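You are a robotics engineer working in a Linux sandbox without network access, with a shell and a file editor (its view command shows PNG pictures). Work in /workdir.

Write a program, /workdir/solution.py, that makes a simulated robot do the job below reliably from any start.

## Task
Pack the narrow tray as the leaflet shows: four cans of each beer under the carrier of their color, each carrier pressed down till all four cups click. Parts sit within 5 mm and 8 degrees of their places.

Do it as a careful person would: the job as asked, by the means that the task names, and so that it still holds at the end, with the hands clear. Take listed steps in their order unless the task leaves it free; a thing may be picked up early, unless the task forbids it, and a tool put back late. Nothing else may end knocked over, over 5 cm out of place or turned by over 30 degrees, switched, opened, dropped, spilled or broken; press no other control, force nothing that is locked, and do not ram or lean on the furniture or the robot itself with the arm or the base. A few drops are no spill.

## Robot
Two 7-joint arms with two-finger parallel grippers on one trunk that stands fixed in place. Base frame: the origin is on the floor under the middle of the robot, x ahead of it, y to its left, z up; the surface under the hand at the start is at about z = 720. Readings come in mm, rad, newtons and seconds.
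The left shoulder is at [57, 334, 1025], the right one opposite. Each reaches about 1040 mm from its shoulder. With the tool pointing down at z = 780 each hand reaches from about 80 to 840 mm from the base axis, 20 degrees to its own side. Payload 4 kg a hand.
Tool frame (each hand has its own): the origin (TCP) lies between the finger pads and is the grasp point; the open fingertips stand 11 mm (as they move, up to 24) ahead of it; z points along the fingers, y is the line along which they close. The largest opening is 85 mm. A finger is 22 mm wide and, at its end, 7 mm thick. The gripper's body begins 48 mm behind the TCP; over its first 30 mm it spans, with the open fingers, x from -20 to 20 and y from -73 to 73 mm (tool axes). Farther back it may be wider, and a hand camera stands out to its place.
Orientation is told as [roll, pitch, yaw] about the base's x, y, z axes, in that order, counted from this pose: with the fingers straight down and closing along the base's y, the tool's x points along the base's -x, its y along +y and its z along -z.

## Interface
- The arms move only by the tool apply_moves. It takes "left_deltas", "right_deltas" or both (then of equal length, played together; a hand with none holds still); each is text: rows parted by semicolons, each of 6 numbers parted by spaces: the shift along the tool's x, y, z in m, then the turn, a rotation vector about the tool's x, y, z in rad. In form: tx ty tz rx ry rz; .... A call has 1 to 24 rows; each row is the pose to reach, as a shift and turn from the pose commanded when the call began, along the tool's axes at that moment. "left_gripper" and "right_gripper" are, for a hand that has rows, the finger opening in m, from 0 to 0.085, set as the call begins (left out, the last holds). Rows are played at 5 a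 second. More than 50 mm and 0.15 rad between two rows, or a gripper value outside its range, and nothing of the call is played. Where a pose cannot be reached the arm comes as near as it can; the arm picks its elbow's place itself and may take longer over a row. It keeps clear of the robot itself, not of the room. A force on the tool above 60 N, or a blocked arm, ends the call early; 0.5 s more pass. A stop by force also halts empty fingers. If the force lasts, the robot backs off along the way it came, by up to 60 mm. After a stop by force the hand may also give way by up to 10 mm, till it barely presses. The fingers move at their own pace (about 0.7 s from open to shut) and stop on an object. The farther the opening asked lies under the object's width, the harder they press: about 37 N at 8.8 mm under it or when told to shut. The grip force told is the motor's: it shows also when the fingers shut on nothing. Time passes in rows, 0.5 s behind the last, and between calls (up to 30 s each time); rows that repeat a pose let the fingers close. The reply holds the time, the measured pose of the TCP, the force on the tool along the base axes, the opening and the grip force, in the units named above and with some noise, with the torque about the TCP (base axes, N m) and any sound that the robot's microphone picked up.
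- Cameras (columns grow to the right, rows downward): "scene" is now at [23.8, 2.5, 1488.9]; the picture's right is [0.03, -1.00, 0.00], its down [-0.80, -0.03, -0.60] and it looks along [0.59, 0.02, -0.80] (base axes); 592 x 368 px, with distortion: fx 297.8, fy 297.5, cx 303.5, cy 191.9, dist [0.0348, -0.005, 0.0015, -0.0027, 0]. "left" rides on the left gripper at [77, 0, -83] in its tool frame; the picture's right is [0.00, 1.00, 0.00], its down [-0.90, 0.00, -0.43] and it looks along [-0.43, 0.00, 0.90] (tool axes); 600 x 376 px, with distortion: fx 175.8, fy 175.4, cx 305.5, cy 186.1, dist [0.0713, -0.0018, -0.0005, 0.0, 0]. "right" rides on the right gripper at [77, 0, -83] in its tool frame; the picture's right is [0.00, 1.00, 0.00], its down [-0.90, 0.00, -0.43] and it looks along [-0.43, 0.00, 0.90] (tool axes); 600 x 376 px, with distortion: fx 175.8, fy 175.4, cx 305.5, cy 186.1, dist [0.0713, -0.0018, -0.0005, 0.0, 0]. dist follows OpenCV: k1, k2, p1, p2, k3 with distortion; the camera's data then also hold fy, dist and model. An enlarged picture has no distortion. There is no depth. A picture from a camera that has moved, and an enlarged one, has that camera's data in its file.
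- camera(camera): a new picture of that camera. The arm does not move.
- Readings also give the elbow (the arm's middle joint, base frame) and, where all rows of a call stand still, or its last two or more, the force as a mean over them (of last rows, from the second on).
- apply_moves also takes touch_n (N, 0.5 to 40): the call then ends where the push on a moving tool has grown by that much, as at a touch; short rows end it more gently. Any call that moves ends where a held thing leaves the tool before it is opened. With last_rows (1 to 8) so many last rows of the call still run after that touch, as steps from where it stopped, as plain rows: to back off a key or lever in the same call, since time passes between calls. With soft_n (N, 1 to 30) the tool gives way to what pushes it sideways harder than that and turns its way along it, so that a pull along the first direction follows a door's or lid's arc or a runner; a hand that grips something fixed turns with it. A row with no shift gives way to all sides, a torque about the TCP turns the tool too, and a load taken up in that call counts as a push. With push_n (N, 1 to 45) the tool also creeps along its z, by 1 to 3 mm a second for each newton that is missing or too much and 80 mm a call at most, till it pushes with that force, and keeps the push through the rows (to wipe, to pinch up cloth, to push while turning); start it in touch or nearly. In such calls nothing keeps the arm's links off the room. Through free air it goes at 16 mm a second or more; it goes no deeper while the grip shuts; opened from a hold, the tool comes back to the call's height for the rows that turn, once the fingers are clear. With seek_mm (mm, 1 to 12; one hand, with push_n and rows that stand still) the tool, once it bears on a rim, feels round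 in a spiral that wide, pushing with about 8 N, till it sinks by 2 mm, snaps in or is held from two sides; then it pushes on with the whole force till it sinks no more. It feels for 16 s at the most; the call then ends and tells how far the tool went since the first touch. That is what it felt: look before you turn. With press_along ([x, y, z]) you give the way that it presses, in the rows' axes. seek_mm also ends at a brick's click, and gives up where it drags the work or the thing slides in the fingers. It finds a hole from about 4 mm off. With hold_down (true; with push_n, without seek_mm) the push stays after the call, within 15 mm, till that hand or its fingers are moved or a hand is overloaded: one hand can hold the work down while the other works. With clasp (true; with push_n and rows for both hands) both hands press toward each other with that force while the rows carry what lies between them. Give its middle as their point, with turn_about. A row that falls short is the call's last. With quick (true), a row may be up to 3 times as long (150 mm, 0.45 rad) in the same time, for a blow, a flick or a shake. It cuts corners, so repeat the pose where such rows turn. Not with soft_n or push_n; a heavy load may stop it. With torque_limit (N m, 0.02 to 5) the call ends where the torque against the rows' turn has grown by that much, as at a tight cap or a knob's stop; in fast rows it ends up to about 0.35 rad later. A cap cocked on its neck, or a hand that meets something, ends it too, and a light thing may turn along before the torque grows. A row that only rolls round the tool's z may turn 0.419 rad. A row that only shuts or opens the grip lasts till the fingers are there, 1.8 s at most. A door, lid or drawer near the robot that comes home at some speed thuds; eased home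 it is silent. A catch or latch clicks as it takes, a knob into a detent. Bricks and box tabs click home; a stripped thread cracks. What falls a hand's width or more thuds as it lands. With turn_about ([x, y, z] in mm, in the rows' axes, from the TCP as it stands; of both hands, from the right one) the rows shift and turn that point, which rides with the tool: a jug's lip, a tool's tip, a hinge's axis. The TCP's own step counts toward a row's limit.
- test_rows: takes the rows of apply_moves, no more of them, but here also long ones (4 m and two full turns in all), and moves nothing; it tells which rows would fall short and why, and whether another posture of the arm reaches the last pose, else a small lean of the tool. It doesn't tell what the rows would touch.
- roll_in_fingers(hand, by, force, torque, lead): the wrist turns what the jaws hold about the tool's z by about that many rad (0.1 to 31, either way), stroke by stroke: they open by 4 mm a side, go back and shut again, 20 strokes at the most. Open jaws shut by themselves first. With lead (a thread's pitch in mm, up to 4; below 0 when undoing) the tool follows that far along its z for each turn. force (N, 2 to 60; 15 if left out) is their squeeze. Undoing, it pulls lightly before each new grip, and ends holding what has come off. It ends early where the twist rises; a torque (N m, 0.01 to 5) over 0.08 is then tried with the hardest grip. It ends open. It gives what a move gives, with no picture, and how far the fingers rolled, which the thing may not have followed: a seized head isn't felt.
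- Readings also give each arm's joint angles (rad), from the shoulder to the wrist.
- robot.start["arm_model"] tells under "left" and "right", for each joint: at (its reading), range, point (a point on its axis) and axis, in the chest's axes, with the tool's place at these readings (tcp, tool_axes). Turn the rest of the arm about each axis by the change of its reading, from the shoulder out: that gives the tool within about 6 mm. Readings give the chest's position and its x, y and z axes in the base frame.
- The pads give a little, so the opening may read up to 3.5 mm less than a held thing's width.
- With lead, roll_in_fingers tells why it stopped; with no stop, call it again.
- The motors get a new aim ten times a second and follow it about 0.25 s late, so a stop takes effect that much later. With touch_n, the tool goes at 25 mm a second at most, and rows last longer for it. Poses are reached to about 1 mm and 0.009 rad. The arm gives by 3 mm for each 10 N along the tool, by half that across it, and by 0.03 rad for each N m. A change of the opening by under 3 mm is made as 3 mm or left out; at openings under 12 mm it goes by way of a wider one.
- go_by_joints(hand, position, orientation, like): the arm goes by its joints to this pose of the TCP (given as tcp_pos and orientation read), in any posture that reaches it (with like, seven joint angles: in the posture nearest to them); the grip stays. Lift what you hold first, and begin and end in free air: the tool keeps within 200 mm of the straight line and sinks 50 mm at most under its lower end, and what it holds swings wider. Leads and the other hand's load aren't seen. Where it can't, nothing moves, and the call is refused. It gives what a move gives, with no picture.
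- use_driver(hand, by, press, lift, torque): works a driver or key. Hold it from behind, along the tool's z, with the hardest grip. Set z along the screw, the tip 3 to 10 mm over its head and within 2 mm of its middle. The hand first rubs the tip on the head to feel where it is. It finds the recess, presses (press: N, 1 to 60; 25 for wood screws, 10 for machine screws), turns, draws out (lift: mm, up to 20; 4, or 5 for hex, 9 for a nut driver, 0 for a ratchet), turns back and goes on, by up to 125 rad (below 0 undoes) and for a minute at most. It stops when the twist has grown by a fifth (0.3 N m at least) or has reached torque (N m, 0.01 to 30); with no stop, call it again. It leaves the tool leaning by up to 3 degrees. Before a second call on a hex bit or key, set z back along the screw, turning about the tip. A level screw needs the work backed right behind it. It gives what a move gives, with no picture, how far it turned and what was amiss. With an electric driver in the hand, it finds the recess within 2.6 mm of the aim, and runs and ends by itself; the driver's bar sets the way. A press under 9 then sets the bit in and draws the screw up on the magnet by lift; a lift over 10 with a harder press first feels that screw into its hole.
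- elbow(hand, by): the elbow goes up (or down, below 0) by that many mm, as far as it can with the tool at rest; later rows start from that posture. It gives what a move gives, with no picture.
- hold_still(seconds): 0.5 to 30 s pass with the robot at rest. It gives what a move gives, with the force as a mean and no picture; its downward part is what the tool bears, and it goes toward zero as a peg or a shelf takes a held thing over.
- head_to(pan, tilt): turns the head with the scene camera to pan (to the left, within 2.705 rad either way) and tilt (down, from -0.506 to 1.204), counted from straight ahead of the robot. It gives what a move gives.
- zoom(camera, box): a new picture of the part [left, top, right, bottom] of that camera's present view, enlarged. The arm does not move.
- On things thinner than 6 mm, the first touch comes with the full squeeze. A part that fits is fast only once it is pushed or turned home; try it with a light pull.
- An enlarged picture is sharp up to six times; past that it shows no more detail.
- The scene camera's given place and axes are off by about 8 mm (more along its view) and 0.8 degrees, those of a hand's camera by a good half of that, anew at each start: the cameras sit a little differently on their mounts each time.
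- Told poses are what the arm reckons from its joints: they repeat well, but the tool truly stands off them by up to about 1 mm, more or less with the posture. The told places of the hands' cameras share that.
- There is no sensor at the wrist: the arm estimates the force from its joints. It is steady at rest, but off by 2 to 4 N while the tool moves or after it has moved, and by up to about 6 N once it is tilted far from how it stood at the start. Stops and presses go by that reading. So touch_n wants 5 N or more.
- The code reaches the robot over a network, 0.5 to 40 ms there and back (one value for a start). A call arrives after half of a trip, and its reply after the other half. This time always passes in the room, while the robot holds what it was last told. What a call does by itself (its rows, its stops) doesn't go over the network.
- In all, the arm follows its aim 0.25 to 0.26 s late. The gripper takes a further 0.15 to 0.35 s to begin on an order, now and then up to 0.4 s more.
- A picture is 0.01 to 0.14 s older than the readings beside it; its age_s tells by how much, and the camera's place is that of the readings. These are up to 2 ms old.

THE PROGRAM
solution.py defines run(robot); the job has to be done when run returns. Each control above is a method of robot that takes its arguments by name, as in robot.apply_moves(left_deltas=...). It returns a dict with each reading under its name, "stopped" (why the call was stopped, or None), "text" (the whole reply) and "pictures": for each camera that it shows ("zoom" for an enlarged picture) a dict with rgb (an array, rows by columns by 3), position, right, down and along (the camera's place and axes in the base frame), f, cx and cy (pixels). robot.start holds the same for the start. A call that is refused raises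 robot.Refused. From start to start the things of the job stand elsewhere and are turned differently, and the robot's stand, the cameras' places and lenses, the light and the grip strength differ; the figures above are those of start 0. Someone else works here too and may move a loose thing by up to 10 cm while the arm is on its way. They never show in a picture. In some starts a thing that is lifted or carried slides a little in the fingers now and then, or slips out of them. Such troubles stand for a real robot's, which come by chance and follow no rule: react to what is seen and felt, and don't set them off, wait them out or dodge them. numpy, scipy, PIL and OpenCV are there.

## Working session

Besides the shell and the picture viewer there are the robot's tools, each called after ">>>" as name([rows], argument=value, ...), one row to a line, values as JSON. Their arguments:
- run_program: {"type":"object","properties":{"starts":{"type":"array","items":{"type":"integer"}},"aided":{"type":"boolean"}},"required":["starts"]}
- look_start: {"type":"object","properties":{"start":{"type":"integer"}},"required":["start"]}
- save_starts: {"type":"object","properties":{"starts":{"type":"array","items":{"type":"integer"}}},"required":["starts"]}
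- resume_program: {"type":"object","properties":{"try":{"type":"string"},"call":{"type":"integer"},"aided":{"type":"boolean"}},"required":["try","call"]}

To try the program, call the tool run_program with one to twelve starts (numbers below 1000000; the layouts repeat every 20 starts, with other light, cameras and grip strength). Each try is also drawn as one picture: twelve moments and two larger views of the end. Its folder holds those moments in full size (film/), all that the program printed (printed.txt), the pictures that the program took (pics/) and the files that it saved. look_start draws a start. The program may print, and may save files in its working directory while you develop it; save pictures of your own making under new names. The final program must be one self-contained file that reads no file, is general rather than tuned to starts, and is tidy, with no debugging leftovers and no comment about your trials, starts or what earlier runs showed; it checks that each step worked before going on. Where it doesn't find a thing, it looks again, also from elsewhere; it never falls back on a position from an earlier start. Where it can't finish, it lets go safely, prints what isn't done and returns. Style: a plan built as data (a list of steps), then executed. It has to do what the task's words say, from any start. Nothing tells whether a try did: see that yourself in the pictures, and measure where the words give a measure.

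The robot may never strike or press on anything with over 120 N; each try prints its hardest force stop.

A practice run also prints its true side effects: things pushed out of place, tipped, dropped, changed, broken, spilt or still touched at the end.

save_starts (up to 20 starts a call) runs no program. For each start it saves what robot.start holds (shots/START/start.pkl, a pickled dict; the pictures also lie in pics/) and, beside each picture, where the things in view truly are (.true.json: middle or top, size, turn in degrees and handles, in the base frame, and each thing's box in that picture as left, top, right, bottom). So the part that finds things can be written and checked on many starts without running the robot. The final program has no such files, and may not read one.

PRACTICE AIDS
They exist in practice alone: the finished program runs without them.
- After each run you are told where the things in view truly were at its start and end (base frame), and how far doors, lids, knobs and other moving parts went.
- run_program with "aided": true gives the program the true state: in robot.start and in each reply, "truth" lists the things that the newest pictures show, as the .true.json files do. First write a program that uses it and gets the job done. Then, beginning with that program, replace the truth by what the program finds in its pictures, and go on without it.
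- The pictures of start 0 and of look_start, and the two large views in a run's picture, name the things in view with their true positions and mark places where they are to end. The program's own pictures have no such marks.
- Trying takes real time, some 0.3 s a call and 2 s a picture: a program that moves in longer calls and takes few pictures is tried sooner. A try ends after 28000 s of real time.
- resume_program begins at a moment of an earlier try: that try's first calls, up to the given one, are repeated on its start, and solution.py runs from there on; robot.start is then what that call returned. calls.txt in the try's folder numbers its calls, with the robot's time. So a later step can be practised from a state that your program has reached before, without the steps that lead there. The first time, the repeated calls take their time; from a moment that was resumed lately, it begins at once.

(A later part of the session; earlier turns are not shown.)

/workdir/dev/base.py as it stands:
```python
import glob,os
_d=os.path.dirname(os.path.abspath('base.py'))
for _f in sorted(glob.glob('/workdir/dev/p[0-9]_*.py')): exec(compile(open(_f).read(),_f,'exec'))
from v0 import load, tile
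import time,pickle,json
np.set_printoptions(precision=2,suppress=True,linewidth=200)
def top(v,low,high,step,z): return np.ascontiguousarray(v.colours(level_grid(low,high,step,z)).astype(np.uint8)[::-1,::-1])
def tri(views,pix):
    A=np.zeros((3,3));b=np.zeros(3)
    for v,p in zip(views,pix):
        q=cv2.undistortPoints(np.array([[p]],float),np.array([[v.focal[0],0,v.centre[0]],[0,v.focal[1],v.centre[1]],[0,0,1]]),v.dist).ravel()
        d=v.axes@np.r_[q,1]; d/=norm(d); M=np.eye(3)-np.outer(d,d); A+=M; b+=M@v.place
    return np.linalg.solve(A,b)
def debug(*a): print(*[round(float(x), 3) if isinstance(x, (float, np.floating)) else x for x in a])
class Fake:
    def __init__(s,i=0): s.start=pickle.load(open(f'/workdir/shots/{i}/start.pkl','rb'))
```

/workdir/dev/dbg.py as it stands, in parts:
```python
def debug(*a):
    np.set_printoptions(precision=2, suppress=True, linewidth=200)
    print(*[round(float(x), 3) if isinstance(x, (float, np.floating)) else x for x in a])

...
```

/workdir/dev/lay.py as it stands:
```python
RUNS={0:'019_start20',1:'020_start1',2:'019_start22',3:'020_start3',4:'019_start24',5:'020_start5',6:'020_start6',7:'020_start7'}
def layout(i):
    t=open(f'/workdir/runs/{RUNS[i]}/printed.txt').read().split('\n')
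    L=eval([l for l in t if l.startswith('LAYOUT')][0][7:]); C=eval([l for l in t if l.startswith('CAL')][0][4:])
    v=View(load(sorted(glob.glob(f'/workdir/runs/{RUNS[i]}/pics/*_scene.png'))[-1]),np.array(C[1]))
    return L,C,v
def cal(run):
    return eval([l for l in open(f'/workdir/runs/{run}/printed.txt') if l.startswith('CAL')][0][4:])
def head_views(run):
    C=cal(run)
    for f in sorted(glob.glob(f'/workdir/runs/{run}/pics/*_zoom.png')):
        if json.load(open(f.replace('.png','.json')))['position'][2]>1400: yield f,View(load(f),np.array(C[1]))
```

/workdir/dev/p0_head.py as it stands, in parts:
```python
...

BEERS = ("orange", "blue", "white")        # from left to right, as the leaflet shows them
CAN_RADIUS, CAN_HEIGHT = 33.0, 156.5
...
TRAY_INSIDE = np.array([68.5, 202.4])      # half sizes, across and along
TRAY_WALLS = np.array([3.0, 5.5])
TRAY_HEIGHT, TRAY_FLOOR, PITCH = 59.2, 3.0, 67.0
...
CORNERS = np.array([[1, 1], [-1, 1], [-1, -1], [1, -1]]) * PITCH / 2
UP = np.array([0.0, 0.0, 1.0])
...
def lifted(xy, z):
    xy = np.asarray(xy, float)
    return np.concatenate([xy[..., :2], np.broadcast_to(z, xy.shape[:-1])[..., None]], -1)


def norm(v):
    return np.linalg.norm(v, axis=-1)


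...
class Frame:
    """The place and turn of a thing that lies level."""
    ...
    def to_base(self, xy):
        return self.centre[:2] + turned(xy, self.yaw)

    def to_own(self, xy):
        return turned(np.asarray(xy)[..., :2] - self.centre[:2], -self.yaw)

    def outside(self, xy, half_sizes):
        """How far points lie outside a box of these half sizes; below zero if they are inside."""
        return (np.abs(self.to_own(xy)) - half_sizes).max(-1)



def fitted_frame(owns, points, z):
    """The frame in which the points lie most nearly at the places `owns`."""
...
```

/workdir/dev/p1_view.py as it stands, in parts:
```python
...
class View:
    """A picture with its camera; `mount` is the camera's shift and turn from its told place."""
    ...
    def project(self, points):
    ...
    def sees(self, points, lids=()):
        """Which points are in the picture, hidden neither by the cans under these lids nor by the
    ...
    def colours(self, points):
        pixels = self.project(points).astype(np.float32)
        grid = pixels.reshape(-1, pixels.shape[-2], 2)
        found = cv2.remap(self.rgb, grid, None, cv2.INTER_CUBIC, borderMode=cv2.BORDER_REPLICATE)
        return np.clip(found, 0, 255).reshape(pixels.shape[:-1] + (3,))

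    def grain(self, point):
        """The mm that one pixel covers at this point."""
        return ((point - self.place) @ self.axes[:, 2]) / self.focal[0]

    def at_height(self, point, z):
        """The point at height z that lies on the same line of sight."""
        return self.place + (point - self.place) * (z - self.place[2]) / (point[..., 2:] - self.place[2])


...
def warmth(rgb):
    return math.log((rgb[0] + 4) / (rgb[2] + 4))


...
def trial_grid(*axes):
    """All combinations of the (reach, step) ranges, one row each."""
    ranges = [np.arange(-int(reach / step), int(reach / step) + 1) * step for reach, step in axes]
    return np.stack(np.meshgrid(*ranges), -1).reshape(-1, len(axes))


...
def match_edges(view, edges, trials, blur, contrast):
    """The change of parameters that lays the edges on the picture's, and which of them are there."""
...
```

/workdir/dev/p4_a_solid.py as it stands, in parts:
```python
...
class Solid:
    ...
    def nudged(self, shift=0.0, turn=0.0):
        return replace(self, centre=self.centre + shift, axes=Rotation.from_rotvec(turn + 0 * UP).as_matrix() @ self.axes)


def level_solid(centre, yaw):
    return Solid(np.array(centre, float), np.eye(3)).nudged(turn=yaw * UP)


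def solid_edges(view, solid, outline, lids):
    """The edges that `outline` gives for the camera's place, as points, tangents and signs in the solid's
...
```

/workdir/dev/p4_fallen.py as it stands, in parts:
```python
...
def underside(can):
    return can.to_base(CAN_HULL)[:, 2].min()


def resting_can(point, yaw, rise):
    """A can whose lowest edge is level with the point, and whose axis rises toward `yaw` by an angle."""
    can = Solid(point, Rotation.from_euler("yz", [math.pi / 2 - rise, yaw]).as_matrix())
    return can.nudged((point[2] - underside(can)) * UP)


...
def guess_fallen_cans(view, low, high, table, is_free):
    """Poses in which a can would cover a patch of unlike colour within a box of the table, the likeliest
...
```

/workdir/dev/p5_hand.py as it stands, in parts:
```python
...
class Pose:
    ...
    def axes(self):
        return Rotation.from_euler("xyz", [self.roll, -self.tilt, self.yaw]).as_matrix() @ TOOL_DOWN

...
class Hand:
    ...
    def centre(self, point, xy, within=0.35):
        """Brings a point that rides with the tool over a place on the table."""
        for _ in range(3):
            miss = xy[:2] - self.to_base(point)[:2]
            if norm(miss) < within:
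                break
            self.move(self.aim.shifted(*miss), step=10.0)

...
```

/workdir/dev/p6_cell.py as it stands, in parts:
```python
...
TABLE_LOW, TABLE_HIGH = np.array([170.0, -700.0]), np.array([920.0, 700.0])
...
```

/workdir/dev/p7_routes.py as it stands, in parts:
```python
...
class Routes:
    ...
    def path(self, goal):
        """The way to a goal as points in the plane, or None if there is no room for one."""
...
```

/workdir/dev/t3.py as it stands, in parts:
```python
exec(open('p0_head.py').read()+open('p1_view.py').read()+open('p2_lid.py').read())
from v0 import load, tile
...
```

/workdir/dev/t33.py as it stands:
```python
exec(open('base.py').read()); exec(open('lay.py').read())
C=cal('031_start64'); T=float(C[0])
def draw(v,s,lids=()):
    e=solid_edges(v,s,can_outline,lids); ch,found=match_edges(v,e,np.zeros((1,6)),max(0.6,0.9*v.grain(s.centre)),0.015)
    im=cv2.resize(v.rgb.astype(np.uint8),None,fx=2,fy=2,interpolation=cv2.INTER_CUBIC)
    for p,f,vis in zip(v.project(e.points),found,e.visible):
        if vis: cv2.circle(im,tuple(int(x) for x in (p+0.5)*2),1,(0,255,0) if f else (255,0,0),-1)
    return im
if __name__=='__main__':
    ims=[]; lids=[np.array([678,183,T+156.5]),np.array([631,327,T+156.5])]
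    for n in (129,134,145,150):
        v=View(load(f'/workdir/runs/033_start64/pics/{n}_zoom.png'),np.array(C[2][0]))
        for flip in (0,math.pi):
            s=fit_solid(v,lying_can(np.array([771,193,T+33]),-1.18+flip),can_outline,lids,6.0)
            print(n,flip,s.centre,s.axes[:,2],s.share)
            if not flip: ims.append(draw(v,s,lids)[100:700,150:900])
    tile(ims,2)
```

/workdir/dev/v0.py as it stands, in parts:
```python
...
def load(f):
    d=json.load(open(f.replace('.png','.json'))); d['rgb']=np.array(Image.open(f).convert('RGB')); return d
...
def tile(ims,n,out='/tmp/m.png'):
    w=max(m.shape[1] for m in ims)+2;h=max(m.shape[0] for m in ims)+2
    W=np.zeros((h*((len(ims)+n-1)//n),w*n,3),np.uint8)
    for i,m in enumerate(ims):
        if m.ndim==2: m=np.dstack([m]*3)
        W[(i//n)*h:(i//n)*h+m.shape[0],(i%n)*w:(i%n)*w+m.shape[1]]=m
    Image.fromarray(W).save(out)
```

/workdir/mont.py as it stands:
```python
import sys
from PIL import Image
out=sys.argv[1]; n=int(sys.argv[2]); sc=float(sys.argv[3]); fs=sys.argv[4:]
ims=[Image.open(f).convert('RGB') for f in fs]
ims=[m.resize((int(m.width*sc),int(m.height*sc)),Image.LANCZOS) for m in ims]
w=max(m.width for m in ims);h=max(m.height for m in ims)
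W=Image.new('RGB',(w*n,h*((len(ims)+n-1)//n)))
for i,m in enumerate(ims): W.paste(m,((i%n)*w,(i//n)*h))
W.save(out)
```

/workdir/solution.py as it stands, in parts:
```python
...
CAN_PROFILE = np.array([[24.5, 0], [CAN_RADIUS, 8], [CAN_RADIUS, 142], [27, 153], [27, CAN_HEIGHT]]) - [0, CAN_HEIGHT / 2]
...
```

```bash
cd /workdir/dev; mkdir -p old/v36; cp p[0-9]_*.py old/v36/; mv p3_leaflet.py p4_b_leaflet.py
cat > p4_b_leaflet.py <<'EOF'


# ---------------------------------------------------------------- the leaflet

LEAFLET_HALF_WIDTH, LEAFLET_DEPTH = 210.0, 195.0
LEAFLET_SLOPE = np.array([160.0, 0.0, 256.0])      # from the middle of its front edge to that of its top


def on_leaflet(share, aside):
    return np.multiply.outer(share, LEAFLET_SLOPE) + np.multiply.outer(aside, [0, 1, 0])


def leaflet_outline(eye):
    corners = on_leaflet([0, 0, 1, 1], np.array([-1, 1, 1, -1]) * LEAFLET_HALF_WIDTH)
    for a, b in zip(corners, np.roll(corners, -1, 0)):
        yield np.linspace(a, b, 42)[1:-1], np.tile(b - a, (40, 1)), np.zeros(40)


def leaflet_gaps(leaflet, points):
    """How far points lie outside the wedge that holds the leaflet."""
    own = leaflet.to_own(points)
    before = own @ np.cross(LEAFLET_SLOPE, [0, 1, 0]) / norm(LEAFLET_SLOPE)
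    return np.maximum(before, (np.abs(own) - [LEAFLET_DEPTH, LEAFLET_HALF_WIDTH, LEAFLET_SLOPE[2]]).max(-1))


def find_leaflet(view, tray, lids):
    """The leaflet that stands behind the tray, centred on the middle of its front edge."""
    fits = []
    for aside, yaw in itertools.product((-130, 0, 130), (-0.16, 0.0, 0.16)):
        leaflet = level_solid(tray.centre + (160, aside, 3 - TRAY_HEIGHT), yaw)
        for search, blur in ((80, 6.0), (10, 3.0)):
            edges = solid_edges(view, leaflet, leaflet_outline, lids)
            edges.design = edges.design[:, [0, 1, 5]] / (1, 1, 4)
            edges.visible &= (tray.outside(view.at_height(edges.points, tray.centre[2]), TRAY_INSIDE) > 10) \
                | (edges.points[:, 2] > tray.centre[2])
            trials = trial_grid((search, 0.7 * blur), (search, 0.7 * blur), (min(search, 18), 0.7 * blur))
            change, found = match_edges(view, edges, trials, blur, 0.02)
            leaflet = leaflet.nudged(lifted(change, 0.0), change[2] / 200 * UP)
        fits.append(replace(leaflet, share=found.mean()))
    return max(fits, key=lambda fit: fit.share)


def beer_patches(leaflet):
    """Points on the three carriers, from left to right, in the leaflet's picture of the pack from above."""
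    shares, asides = trial_grid((0.05, 0.0125), (15, 2.5)).T
    return np.array([leaflet.to_base(on_leaflet(0.22 + shares, middle + asides)) for middle in (-82, -127, -172)])


def read_beers(view, leaflet, lids):
    """The beers from left to right as the leaflet shows them; None if its colours aren't plain."""
    patches = [patch[view.sees(patch, lids)] for patch in beer_patches(leaflet)]
    if min(map(len, patches)) < 20:
        return None
    warmths = np.array([warmth(view.colours(patch).mean(0)) for patch in patches])
    debug("warmths", warmths)
    if np.diff(np.sort(warmths)).min() < 0.15:
        return None
    return [BEERS[rank] for rank in np.argsort(np.argsort(warmths))]
EOF
python3 - <<'EOF'
import re
s=open('p0_head.py').read()
s=s.replace('''BEERS = ("orange", "blue", "white")        # from left to right, as the leaflet shows them''','''BEERS = ("blue", "white", "orange")        # from the coldest colour to the warmest''')
s=s.replace("(np.abs(self.to_own(xy)) - half_sizes).max(-1)\n\n\n\n","(np.abs(self.to_own(xy)) - half_sizes).max(-1)\n\n\n")
open('p0_head.py','w').write(s)
EOF
cat > t40.py <<'EOF'
exec(open('t33.py').read().split("if __name__")[0])
import re
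num=lambda l:list(map(float,re.findall(r"-?\d+\.?\d*",l)))
for d in sorted(glob.glob('/workdir/runs/0*_start*')):
    run=os.path.basename(d)
    try:
        L=open(d+'/printed.txt').read().split('\n'); C=cal(run); T=float(C[0])
        n=num([l for l in L if l.startswith('survey tray')][0]); tray=Frame(np.array(n[:3]),math.radians(n[3]))
        n=num([l for l in L if l.startswith('survey cans')][0]); lids=list(lifted(np.reshape(n[1:],(-1,2)),T+156.5))
        v=View(load(sorted(glob.glob(d+'/pics/*_scene.png'))[1]),np.array(C[1]))
    except Exception as e: continue
    f=find_leaflet(v,tray,lids); print(run,f.centre,round(math.degrees(f.yaw),1),round(f.share,2),read_beers(v,f,lids), 'min can gap %.0f'%(leaflet_gaps(f,lifted(np.array(lids),T+5)).min()-33), 'tray gap %.0f'%leaflet_gaps(f,lifted(tray.to_base(np.sign(CORNERS)*(TRAY_INSIDE+TRAY_WALLS)),T+3)).min())
EOF
python3 t40.py | paste - -
```

```text
warmths [ 1.2  -0.32  0.31]	014_start0 [705.25  28.25 723.01] 2.7 0.48 ['orange', 'blue', 'white'] min can gap 30 tray gap 45
warmths [ 1.1  -0.21  0.32]	014_start2 [ 830.55 -117.43  723.13] -0.9 0.82 ['orange', 'blue', 'white'] min can gap 45 tray gap 116
warmths [ 0.98 -0.41  0.2 ]	014_start4 [ 748.95 -195.2   723.57] 5.9 0.74 ['orange', 'blue', 'white'] min can gap 68 tray gap 91
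warmths [ 1.07 -0.41  0.24]	019_start20 [703.7   27.7  722.75] 2.7 0.54 ['orange', 'blue', 'white'] min can gap 31 tray gap 43
warmths [ 1.06 -0.44  0.19]	019_start22 [ 830.09 -119.1   722.87] -1.2 0.85 ['orange', 'blue', 'white'] min can gap 45 tray gap 117
warmths [ 1.22 -0.17  0.4 ]	019_start24 [ 748.07 -194.37  722.81] 6.1 0.81 ['orange', 'blue', 'white'] min can gap 68 tray gap 91
warmths [ 1.07 -0.47  0.19]	020_start1 [661.67  23.06 722.83] -3.4 0.76 ['orange', 'blue', 'white'] min can gap 42 tray gap 66
warmths [ 1.2  -0.35  0.3 ]	020_start3 [666.55 138.21 722.87] 0.1 0.66 ['orange', 'blue', 'white'] min can gap 41 tray gap 18
warmths [ 1.1  -0.41  0.24]	020_start5 [676.91 -30.47 723.03] -1.3 0.72 ['orange', 'blue', 'white'] min can gap 44 tray gap 43
warmths [ 1.13 -0.31  0.29]	020_start6 [675.78 -55.52 722.26] 7.2 0.67 ['orange', 'blue', 'white'] min can gap 53 tray gap 26
warmths [ 1.01 -0.44  0.2 ]	020_start7 [645.5   69.25 723.04] 4.8 0.84 ['orange', 'blue', 'white'] min can gap 41 tray gap 82
warmths [ 1.19 -0.31  0.31]	021_start0 [705.24  28.58 722.41] 2.8 0.48 ['orange', 'blue', 'white'] min can gap 30 tray gap 46
warmths [ 1.07 -0.47  0.2 ]	021_start1 [661.83  22.92 722.46] -3.4 0.72 ['orange', 'blue', 'white'] min can gap 41 tray gap 66
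warmths [ 1.1  -0.21  0.32]	021_start2 [ 830.53 -117.28  722.91] -0.7 0.82 ['orange', 'blue', 'white'] min can gap 46 tray gap 116
warmths [ 1.2  -0.35  0.3 ]	021_start3 [666.38 138.22 722.91] 0.1 0.66 ['orange', 'blue', 'white'] min can gap 41 tray gap 18
warmths [ 0.98 -0.42  0.2 ]	021_start4 [ 748.66 -194.95  723.15] 6.1 0.76 ['orange', 'blue', 'white'] min can gap 68 tray gap 91
warmths [ 1.08 -0.4   0.25]	021_start5 [676.92 -30.92 722.75] -1.3 0.7 ['orange', 'blue', 'white'] min can gap 44 tray gap 43
warmths [ 1.12 -0.31  0.29]	021_start6 [676.38 -55.47 721.81] 7.1 0.69 ['orange', 'blue', 'white'] min can gap 53 tray gap 26
warmths [ 1.   -0.46  0.2 ]	021_start7 [645.41  69.86 723.04] 4.8 0.85 ['orange', 'blue', 'white'] min can gap 41 tray gap 81
warmths [ 0.91 -0.48  0.13]	029_start40 [704.15  27.41 721.94] 2.5 0.59 ['orange', 'blue', 'white'] min can gap 30 tray gap 43
warmths [ 0.94 -0.51  0.14]	029_start41 [663.9   21.01 722.92] -3.7 0.73 ['orange', 'blue', 'white'] min can gap 41 tray gap 68
warmths [ 1.12 -0.3   0.29]	029_start42 [ 831.09 -117.64  722.38] -0.9 0.74 ['orange', 'blue', 'white'] min can gap 47 tray gap 117
warmths [ 1.09 -0.37  0.26]	029_start43 [667.65 136.46 723.48] 0.4 0.67 ['orange', 'blue', 'white'] min can gap 43 tray gap 20
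warmths [ 1.06 -0.31  0.28]	029_start44 [ 749.11 -195.25  722.72] 6.1 0.69 ['orange', 'blue', 'white'] min can gap 69 tray gap 92
warmths [ 0.88 -0.42  0.14]	029_start45 [676.98 -28.77 722.95] -1.2 0.69 ['orange', 'blue', 'white'] min can gap 45 tray gap 43
warmths [ 1.1  -0.34  0.27]	029_start46 [675.59 -54.93 722.35] 7.2 0.71 ['orange', 'blue', 'white'] min can gap 53 tray gap 27
warmths [ 1.12 -0.49  0.2 ]	029_start47 [645.31  69.36 723.22] 4.9 0.68 ['orange', 'blue', 'white'] min can gap 41 tray gap 81
warmths [ 1.04 -0.39  0.23]	031_start60 [703.95  28.03 723.1 ] 2.6 0.57 ['orange', 'blue', 'white'] min can gap 29 tray gap 43
warmths [ 0.98 -0.49  0.16]	031_start61 [663.74  20.92 722.92] -3.6 0.74 ['orange', 'blue', 'white'] min can gap 41 tray gap 69
warmths [ 1.04 -0.39  0.21]	031_start62 [ 830.43 -118.9   723.42] -0.9 0.86 ['orange', 'blue', 'white'] min can gap 46 tray gap 116
warmths [ 1.19 -0.39  0.29]	031_start63 [665.54 135.94 722.99] 0.3 0.71 ['orange', 'blue', 'white'] min can gap 42 tray gap 19
warmths [ 0.9  -0.39  0.17]	031_start64 [ 749.36 -196.65  723.63] 6.2 0.81 ['orange', 'blue', 'white'] min can gap 69 tray gap 91
warmths [ 1.13 -0.31  0.32]	031_start65 [676.07 -28.48 723.29] -1.4 0.75 ['orange', 'blue', 'white'] min can gap 45 tray gap 42
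warmths [ 1.06 -0.41  0.25]	031_start66 [674.84 -55.52 722.64] 7.4 0.72 ['orange', 'blue', 'white'] min can gap 54 tray gap 29
warmths [ 1.04 -0.35  0.27]	031_start67 [646.69  70.4  722.95] 5.0 0.73 ['orange', 'blue', 'white'] min can gap 41 tray gap 82<string>:1: SyntaxWarning: 'float' object is not subscriptable; perhaps you missed a comma?
<string>:1: SyntaxWarning: 'float' object is not subscriptable; perhaps you missed a comma?
```

```bash
cd /workdir/runs; ls 034_start64/pics | grep png | tr '\n' ' '; echo; ls 036_start60/pics | grep png | tr '\n' ' '; echo; ls 033_start64/pics | grep png | tr '\n' ' '; cd /workdir; python3 mont.py /tmp/m.png 3 0.9 runs/033_start64/pics/{129,134,145}_zoom.png runs/036_start60/pics/{093,096,126,129,157,160}_zoom.png 2>&1 | tail -2
```

```text
116_scene.png 117_zoom.png 118_zoom.png 119_zoom.png 120_zoom.png 121_zoom.png 122_zoom.png 123_zoom.png 124_zoom.png 134_zoom.png 139_zoom.png 143_zoom.png 146_zoom.png 155_zoom.png 156_zoom.png 157_zoom.png 158_zoom.png 159_zoom.png 160_zoom.png 161_zoom.png 162_zoom.png 163_zoom.png 
064_scene.png 065_zoom.png 066_zoom.png 067_zoom.png 068_zoom.png 069_zoom.png 070_zoom.png 071_zoom.png 072_zoom.png 073_zoom.png 090_zoom.png 093_zoom.png 096_zoom.png 097_zoom.png 099_zoom.png 100_zoom.png 101_zoom.png 102_zoom.png 103_zoom.png 104_zoom.png 105_zoom.png 122_zoom.png 126_zoom.png 129_zoom.png 130_zoom.png 131_zoom.png 132_zoom.png 134_zoom.png 135_zoom.png 136_zoom.png 137_zoom.png 138_zoom.png 139_zoom.png 140_zoom.png 141_zoom.png 157_zoom.png 160_zoom.png 164_zoom.png 165_zoom.png 166_zoom.png 167_zoom.png 168_zoom.png 169_zoom.png 170_zoom.png 171_zoom.png 172_zoom.png 173_zoom.png 174_zoom.png 175_zoom.png 191_zoom.png 194_zoom.png 197_zoom.png 198_zoom.png 199_zoom.png 200_zoom.png 201_zoom.png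 202_zoom.png 203_zoom.png 205_zoom.png 206_zoom.png 207_zoom.png 208_scene.png 
115_scene.png 116_zoom.png 117_zoom.png 118_zoom.png 119_zoom.png 120_zoom.png 121_zoom.png 122_zoom.png 123_zoom.png 124_scene.png 128_left.png 129_zoom.png 133_left.png 134_zoom.png 139_left.png 140_zoom.png 144_left.png 145_zoom.png 149_left.png 150_zoom.png 
```

View /tmp/m.png

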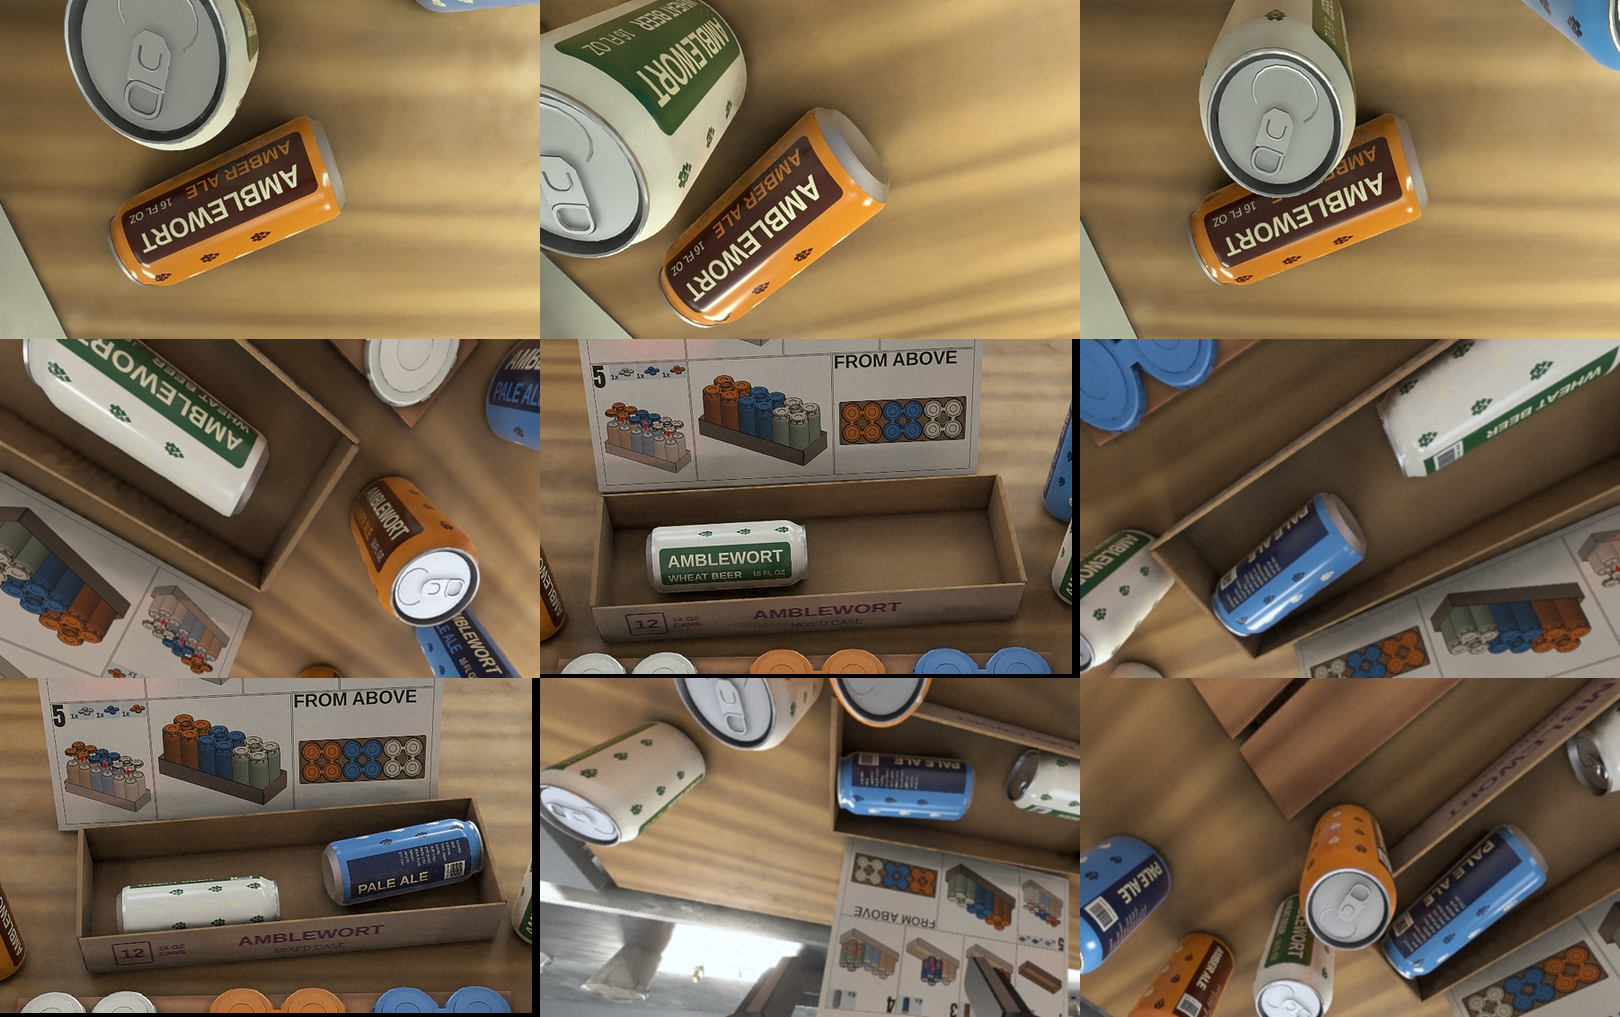

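```bash
cd /workdir/dev; cat >> p4_fallen.py <<'EOF'


def fit_fallen_can(view, can, floor, lids):
    """Lays the outline of a can that rests on the floor on the picture's edges."""
    for search, blur in ((15, 3.0), (6, 1.5), (2, 0.8), (1, 0.8)):
        can = replace(can, centre=view.at_height(can.centre, can.centre[2] + floor - underside(can)))
        level = np.cross(can.axes[:, 2], UP) / norm(can.axes[:2, 2])
        edges = solid_edges(view, can, can_outline, lids)
        edges.design = np.c_[edges.design[:, [0, 1, 5]], edges.design[:, 3:] @ level]
        trials = trial_grid(*[(search, search / 5)] * 2, *[(0.6 * search, search / 5)] * 2)
        change, found = match_edges(view, edges, trials, max(blur, 0.9 * view.grain(can.centre)), 0.02)
        can = can.nudged([*change[:2], 0], (change[2] * UP + change[3] * level) / 50)
    return replace(can, share=found.sum() / max(edges.visible.sum(), 120))
EOF
cat > t41.py <<'EOF'
exec(open('t33.py').read().split("if __name__")[0])
import re
num=lambda l:list(map(float,re.findall(r"-?\d+\.?\d*",l)))
def lids_of(run,k,T):
    L=open(f'/workdir/runs/{run}/printed.txt').read().split('\n')
    n=num([l for l in L if l.startswith('survey cans')][k]); return list(lifted(np.reshape(n[1:],(-1,2)),T+156.5))
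CASES=[('033_start64','031_start64',n,c,(771,193),-1.18,0,-1) for n,c in ((129,0),(134,0),(145,0),(150,0))]
def view_of(run,calrun,n,c):
    C=cal(calrun); return View(load(f'/workdir/runs/{run}/pics/{n:03d}_zoom.png'),np.array(C[1] if c<0 else C[2][c])),float(C[0])
if __name__=='__main__':
    for run,calrun,n,c in [('036_start60','031_start60',n,c) for n,c in ((93,0),(96,-1),(126,1),(129,-1),(157,1),(160,1))]+[('034_start64','031_start64',n,c) for n,c in ((143,0),(146,0))]:
        v,T=view_of(run,calrun,n,c); print(n,v.place)
        def free(v,P): return v.sees(P,lids_of(run,-1,T))&(P[:,0]<670)&(P[:,0]>480 if '60' in run else True)
        for g in guess_fallen_cans(v,TABLE_LOW,TABLE_HIGH,T,free): print('   ',g.centre.round(),g.axes[:,2],round(g.share,2))
EOF
python3 t41.py; grep -h "survey" ../runs/036_start60/printed.txt ../runs/034_start64/printed.txt
```

```text
93 [ 496.93  144.84 1075.01]
    [578.  76. 753.] [0. 1. 0.] 0.94
    [522. 308. 798.] [-0.1   0.57  0.81] 0.23
96 [  18.44    8.13 1485.39]
    [586.  88. 753.] [-0.17  0.98  0.  ] 0.93
126 [ 509.09  -13.02 1081.41]
    [ 622. -140.  753.] [-0.17  0.98  0.  ] 1.13
    [550.  88. 753.] [-0.17  0.98  0.  ] 0.46
129 [  18.44    8.13 1485.39]
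    [ 622. -140.  753.] [-0.17  0.98  0.  ] 1.01
157 [ 500.32 -194.03 1065.3 ]
    [ 626. -132.  753.] [-0.34  0.94  0.  ] 1.17
    [ 606. -288.  787.] [0.14 0.81 0.56] 0.44
    [550.  92. 753.] [-0.17  0.98  0.  ] 0.28
160 [ 435.23 -139.97 1082.1 ]
    [ 630. -128.  753.] [-0.34  0.94  0.  ] 1.1
    [ 590. -308.  753.] [-0.5   0.87  0.  ] 0.42
    [ 630. -364.  753.] [-0.64  0.77  0.  ] 0.4
    [ 642. -312.  753.] [0.64 0.77 0.  ] 0.39
    [ 538. -436.  753.] [-0.17  0.98  0.  ] 0.26
143 [  15.7     0.56 1486.4 ]
    [570. 528. 754.] [-0.64  0.77  0.  ] 0.41
    [418. 208. 772.] [-0.83 -0.48  0.3 ] 0.35
    [662. 352. 754.] [0.87 0.5  0.  ] 0.32
    [430. 548. 754.] [1. 0. 0.] 0.32
    [570.  84. 754.] [0.98 0.17 0.  ] 0.24
146 [  15.7     0.56 1486.4 ]
    [418. 208. 772.] [-0.83 -0.48  0.3 ] 0.34
    [662. 352. 754.] [0.87 0.5  0.  ] 0.31
    [382. 548. 754.] [1. 0. 0.] 0.26
    [514. 476. 754.] [-0.5   0.87  0.  ] 0.25
    [574.  84. 754.] [0.98 0.17 0.  ] 0.23
    [418. 600. 754.] [0. 1. 0.] 0.23
survey tray [580.63   8.14 779.3 ] 3.02 0.833
survey cans 12 o[ 423. -275.] b[ 421. -383.] o[ 528. -403.] w[ 558. -274.] b[397. 303.] o[527. 281.] w[388. 436.] b[ 669. -282.] w[ 682. -406.] b[572. 429.] o[735. 371.] w[631. 297.]
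survey carriers b[ 407.  -154.1  748.6] yaw 0.2 lean 0.5 0.89 w[406.1 175.4 750.4] yaw -0.0 lean 0.2 0.95 o[407.8   0.  749.5] yaw -0.7 lean 0.2 0.86
survey tray [580.56   8.8  779.3 ] 3.022 0.814
survey cans 11 o[527. 281.] b[397. 303.] b[572. 429.] o[735. 371.] w[388. 435.] o[ 423. -275.] o[ 528. -403.] b[ 421. -383.] b[ 668. -282.] w[ 558. -274.] w[ 682. -406.]
survey tray [578.53   6.97 779.3 ] 5.672 0.216
survey tray [596.35 -13.09 779.3 ] 4.933 0.745
survey cans 10 o[527. 281.] b[397. 303.] b[572. 429.] o[735. 371.] w[388. 435.] o[ 423. -275.] o[ 528. -403.] b[ 421. -383.] w[ 558. -274.] w[ 682. -406.]
survey tray [601.46 -17.9  779.3 ] 6.631 0.139
survey tray [600.76 -12.31 779.3 ] 6.64 0.847
survey cans 10 o[527. 281.] b[397. 303.] b[572. 429.] o[735. 371.] w[388. 435.] o[ 528. -403.] b[ 421. -383.] w[ 558. -274.] w[ 682. -406.] o[ 517. -192.]
survey tray [600.54 -11.54 779.3 ] 6.623 0.833
survey cans 10 o[527. 281.] b[397. 303.] b[572. 429.] o[735. 371.] w[388. 435.] o[ 516. -192.] o[ 528. -403.] b[ 421. -383.] w[ 618. -255.] w[ 682. -406.]
survey tray [580.76 -90.34 779.83] -0.074 0.972
survey cans 11 o[ 426. -383.] o[ 528. -494.] b[ 400. -522.] w[ 541. -372.] b[399. 200.] w[445. 357.] b[ 648. -367.] w[ 633. -484.] w[678. 183.] b[631. 327.]
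survey tray [580.74 -90.39 779.83] -0.072 0.983
survey cans 10 b[399. 200.] b[631. 326.] w[678. 183.] o[ 425. -383.] b[ 648. -367.] o[ 527. -494.] b[ 399. -521.] w[ 541. -372.] w[ 633. -484.]
```

```bash
cd /workdir/dev; cat > t42.py <<'EOF'
exec(open('t41.py').read().split("if __name__")[0])
CASES+=[('036_start60','031_start60',n,c,p,y,3,k) for n,c,p,y,k in ((93,0,(578,76),1.57,1),(96,-1,(586,88),1.74,1),(126,1,(622,-140),1.74,2),(129,-1,(622,-140),1.74,2),(157,1,(626,-132),1.9,3),(160,1,(630,-128),1.9,3),(129,-1,(550,90),1.74,2))]
ims=[]
for run,calrun,n,c,p,yaw,fl,k in CASES:
    v,T=view_of(run,calrun,n,c); lids=lids_of(run,k,T); fits=[]; t=time.time()
    for flip in (0,math.pi):
        for rise in (0,0.3,0.6):
            g=resting_can(np.array([*p,T]),yaw+flip,rise); g.centre=v.at_height(np.array([*p,T+33]),g.centre[2])
            fits.append(fit_fallen_can(v,g,T+fl,lids))
    print(n,round(time.time()-t,1),' '.join('%.2f'%f.share for f in fits))
    b=max(fits,key=lambda f:f.share); print('   ',b.centre,b.axes[:,2],underside(b)-T)
    m=(v.project(b.centre)*2).astype(int); im=draw(v,b,lids); ims.append(cv2.resize(im[max(m[1]-250,0):m[1]+250,max(m[0]-300,0):m[0]+300],None,fx=0.75,fy=0.75,interpolation=cv2.INTER_AREA))
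tile(ims,4)
EOF
python3 t42.py
```

```text
Traceback (most recent call last):
  File "/workdir/dev/t42.py", line 1, in <module>
    exec(open('t41.py').read().split("if __name__")[0])
    ~~~~^^^^^^^^^^^^^^^^^^^^^^^^^^^^^^^^^^^^^^^^^^^^^^^
  File "<string>", line 1
    exec(open('t33.py').read().split("
                                     ^
SyntaxError: unterminated string literal (detected at line 1)
```

View /tmp/m.png

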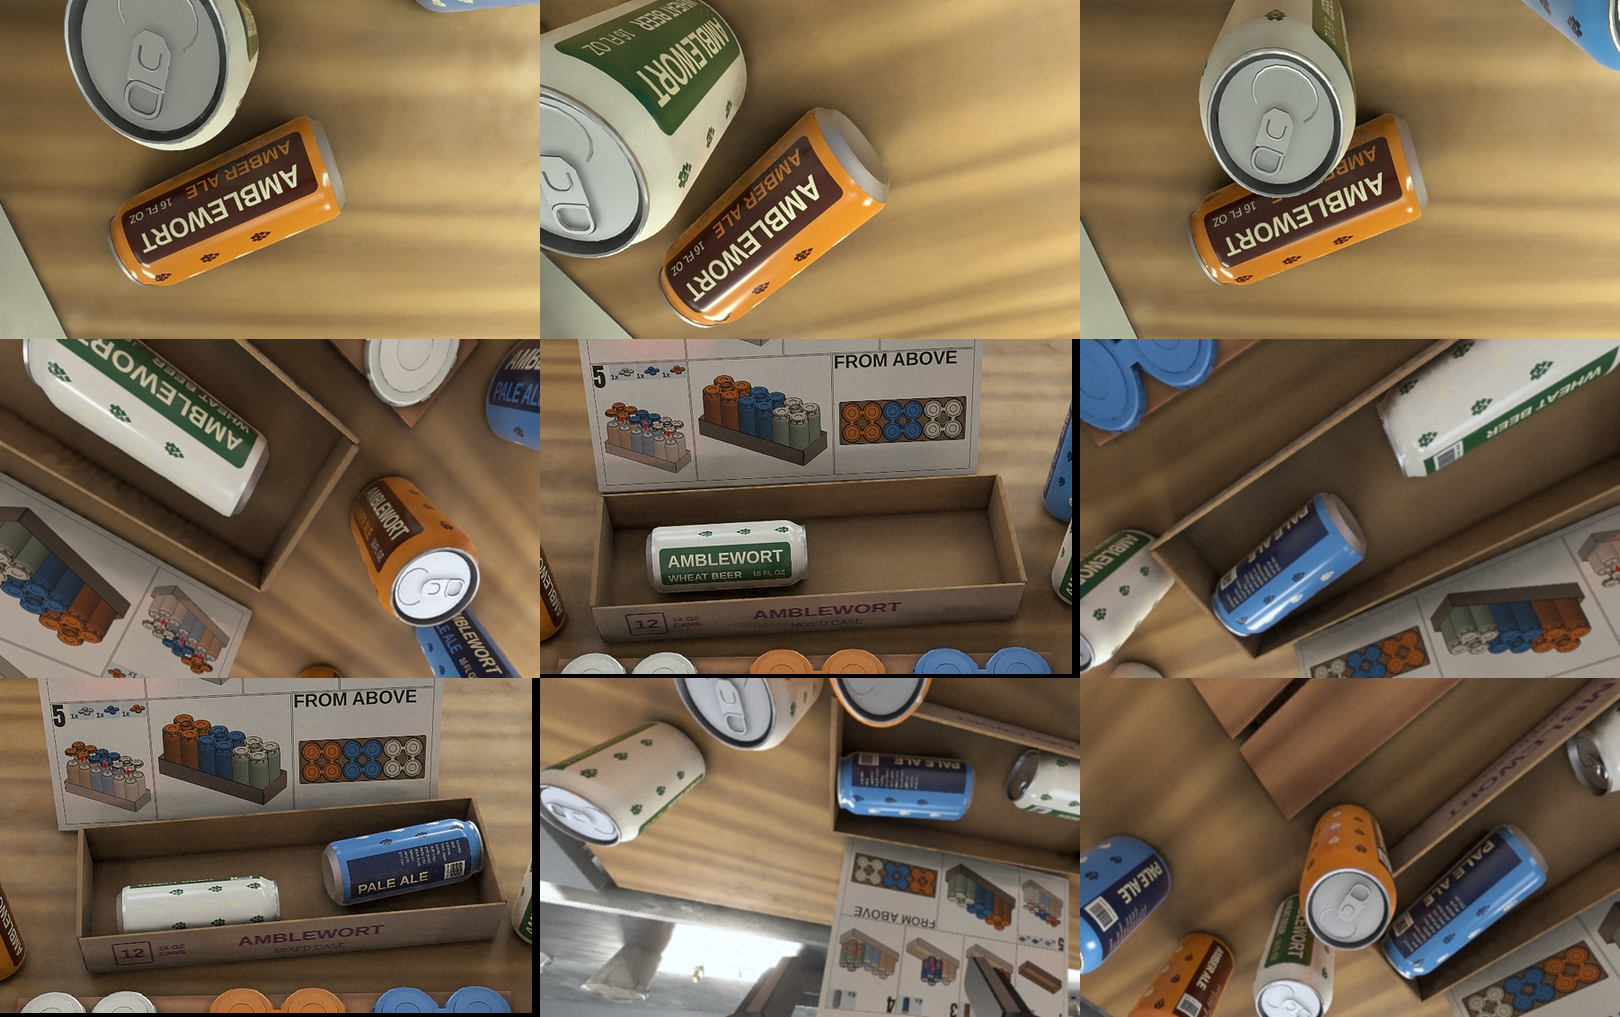

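```bash
cd /workdir/dev; sed -i "1s/.*/exec(open('t41.py').read().rsplit('if __name__',1)[0])/" t42.py; python3 t42.py
```

```text
129 0.5 0.82 0.33 0.33 0.44 0.43 0.44
    [770.27 193.46 755.54] [ 0.4  -0.92 -0.01] 1.2582481806095984
134 0.4 0.82 0.43 0.40 0.53 0.44 0.34
    [771.24 193.37 753.9 ] [ 0.39 -0.92  0.  ] -0.025102094611838766
145 0.4 0.76 0.37 0.19 0.53 0.51 0.30
    [770.26 193.36 754.46] [ 0.39 -0.92  0.01] 0.22835985300957873
150 0.4 0.84 0.44 0.35 0.59 0.59 0.32
    [770.91 193.55 754.21] [ 0.39 -0.92  0.01] 0.02059846422616829
93 0.3 0.70 0.38 0.33 0.88 0.37 0.38
    [575.75  85.6  756.19] [ 0.05 -1.    0.02] 1.9041236883041393
96 0.5 0.51 0.52 0.46 0.84 0.82 0.27
    [576.91  86.65 756.18] [ 0.06 -1.   -0.01] 2.475927851451388
126 0.5 0.60 0.50 0.45 0.85 0.80 0.33
    [ 615.77 -130.91  756.83] [ 0.23 -0.97  0.01] 3.2430741610144196
129 0.5 0.56 0.64 0.36 0.86 0.57 0.43
    [ 616.51 -131.77  756.67] [ 0.23 -0.97  0.01] 3.0282817717591115
157 0.4 0.62 0.37 0.44 0.74 0.74 0.40
    [ 618.04 -130.85  760.51] [ 0.23 -0.97  0.04] 4.627188850609059
160 0.4 0.63 0.40 0.31 0.86 0.36 0.29
    [ 618.11 -130.12  758.73] [ 0.25 -0.97 -0.  ] 5.521369175123027
129 0.5 0.43 0.40 0.30 0.41 0.27 0.25
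    [522.93  72.1  773.12] [-0.26  0.93  0.27] 2.746930875565454
```

View /tmp/m.png

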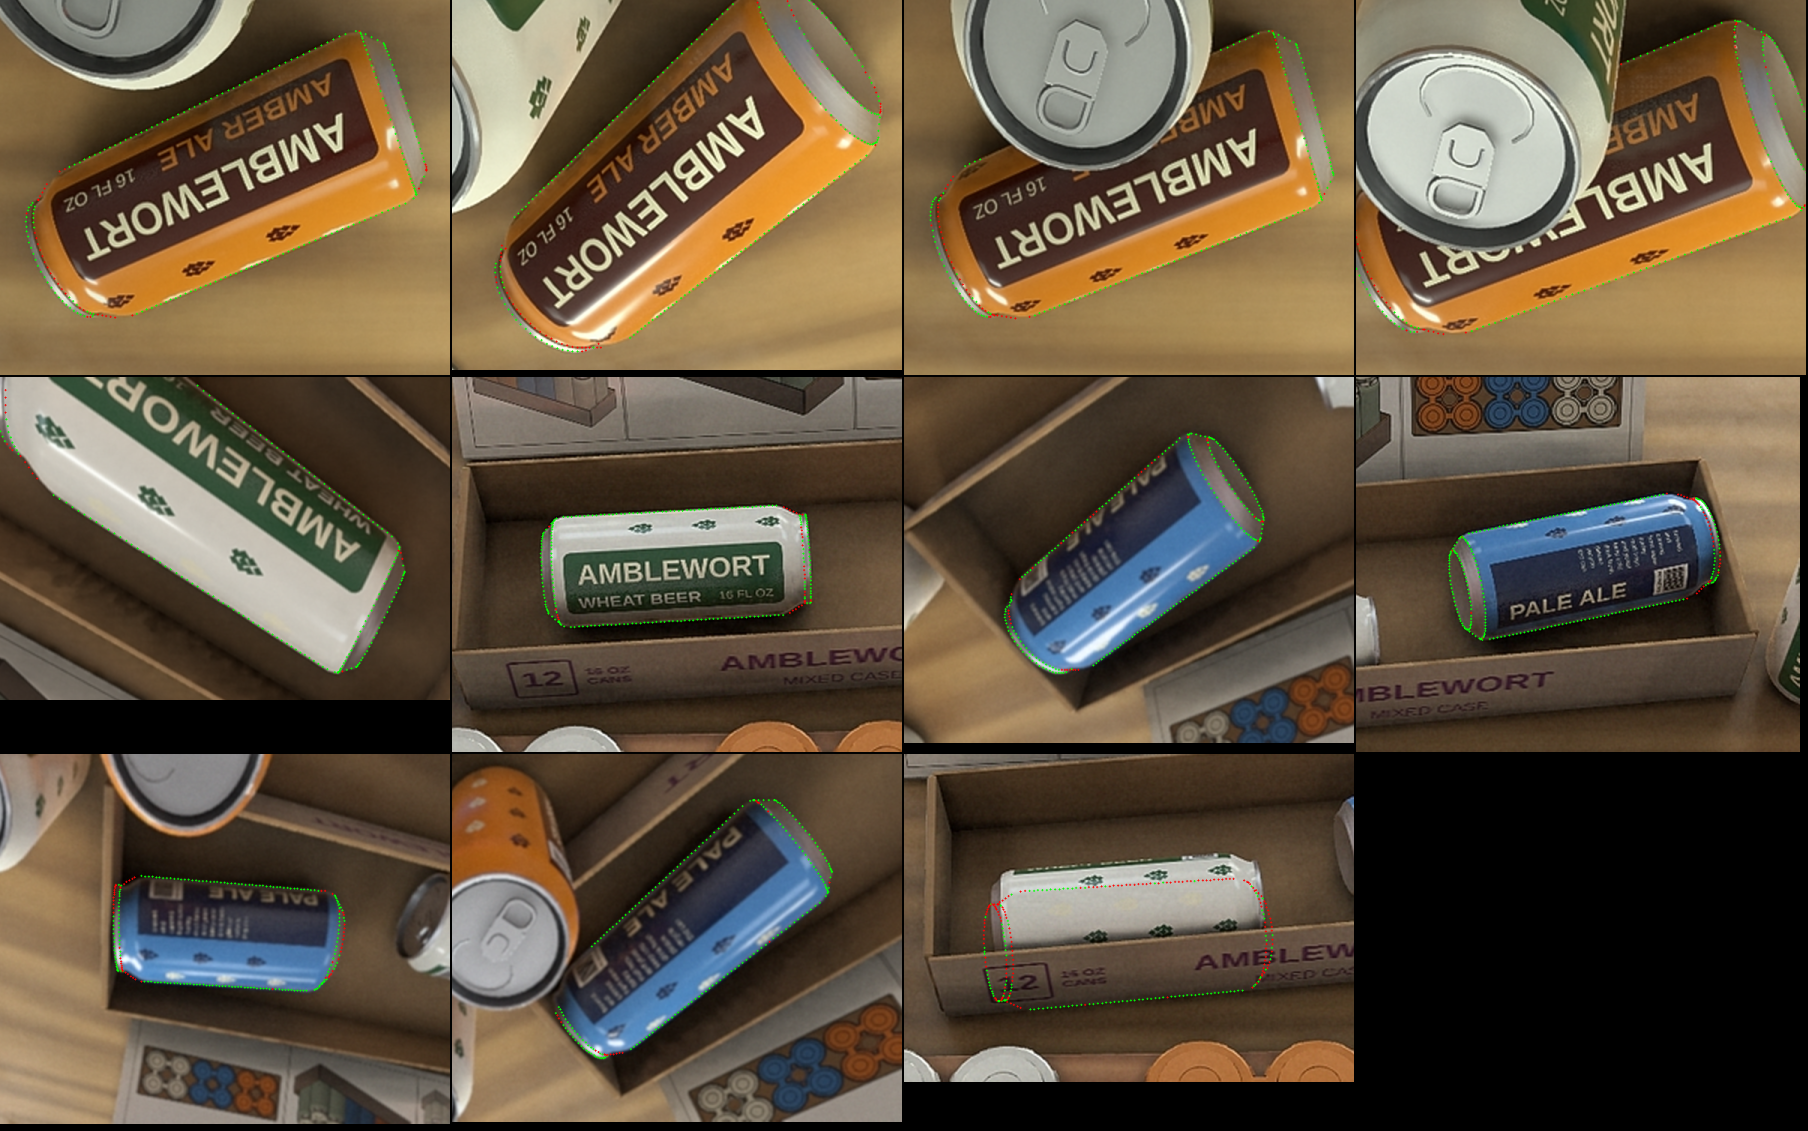

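```bash
cd /workdir/dev; cat > t43.py <<'EOF'
exec(open('t42.py').read().split('ims=[]')[0])
ims=[]
for i,flip in ((0,0),(5,math.pi),(7,math.pi)):
    run,calrun,n,c,p,yaw,fl,k=CASES[i]
    v,T=view_of(run,calrun,n,c); lids=lids_of(run,k,T)
    b=fit_fallen_can(v,resting_can(np.array([*p,T]),yaw+flip,0),T+fl,lids)
    a=b.axes[:,2]; w=np.cross(a,b.centre-v.place); w/=norm(w); up=np.cross(a,w); up*=np.sign(up[2])
    H,R=np.meshgrid(np.arange(125,165,0.1),np.arange(-38,38,0.1))
    for lift in (0,1):
        P=b.centre+(H-78.25)[...,None]*a+R[...,None]*w+(np.sqrt(np.maximum(27**2-R**2,0))*lift)[...,None]*up
        im=v.colours(P).astype(np.uint8).copy()
        for sgn in (1,-1): cv2.polylines(im,[np.array([[(h+78.25-125)*10,380+sgn*r*10] for r,h in CAN_PROFILE],np.int32)],False,(255,0,0),1)
        for h in range(130,165,10): cv2.line(im,((h-125)*10,360),((h-125)*10,400),(0,255,255),1)
        ims.append(im[:, 80:])
tile(ims,6)
EOF
python3 t43.py
```

```text
(no output)
```

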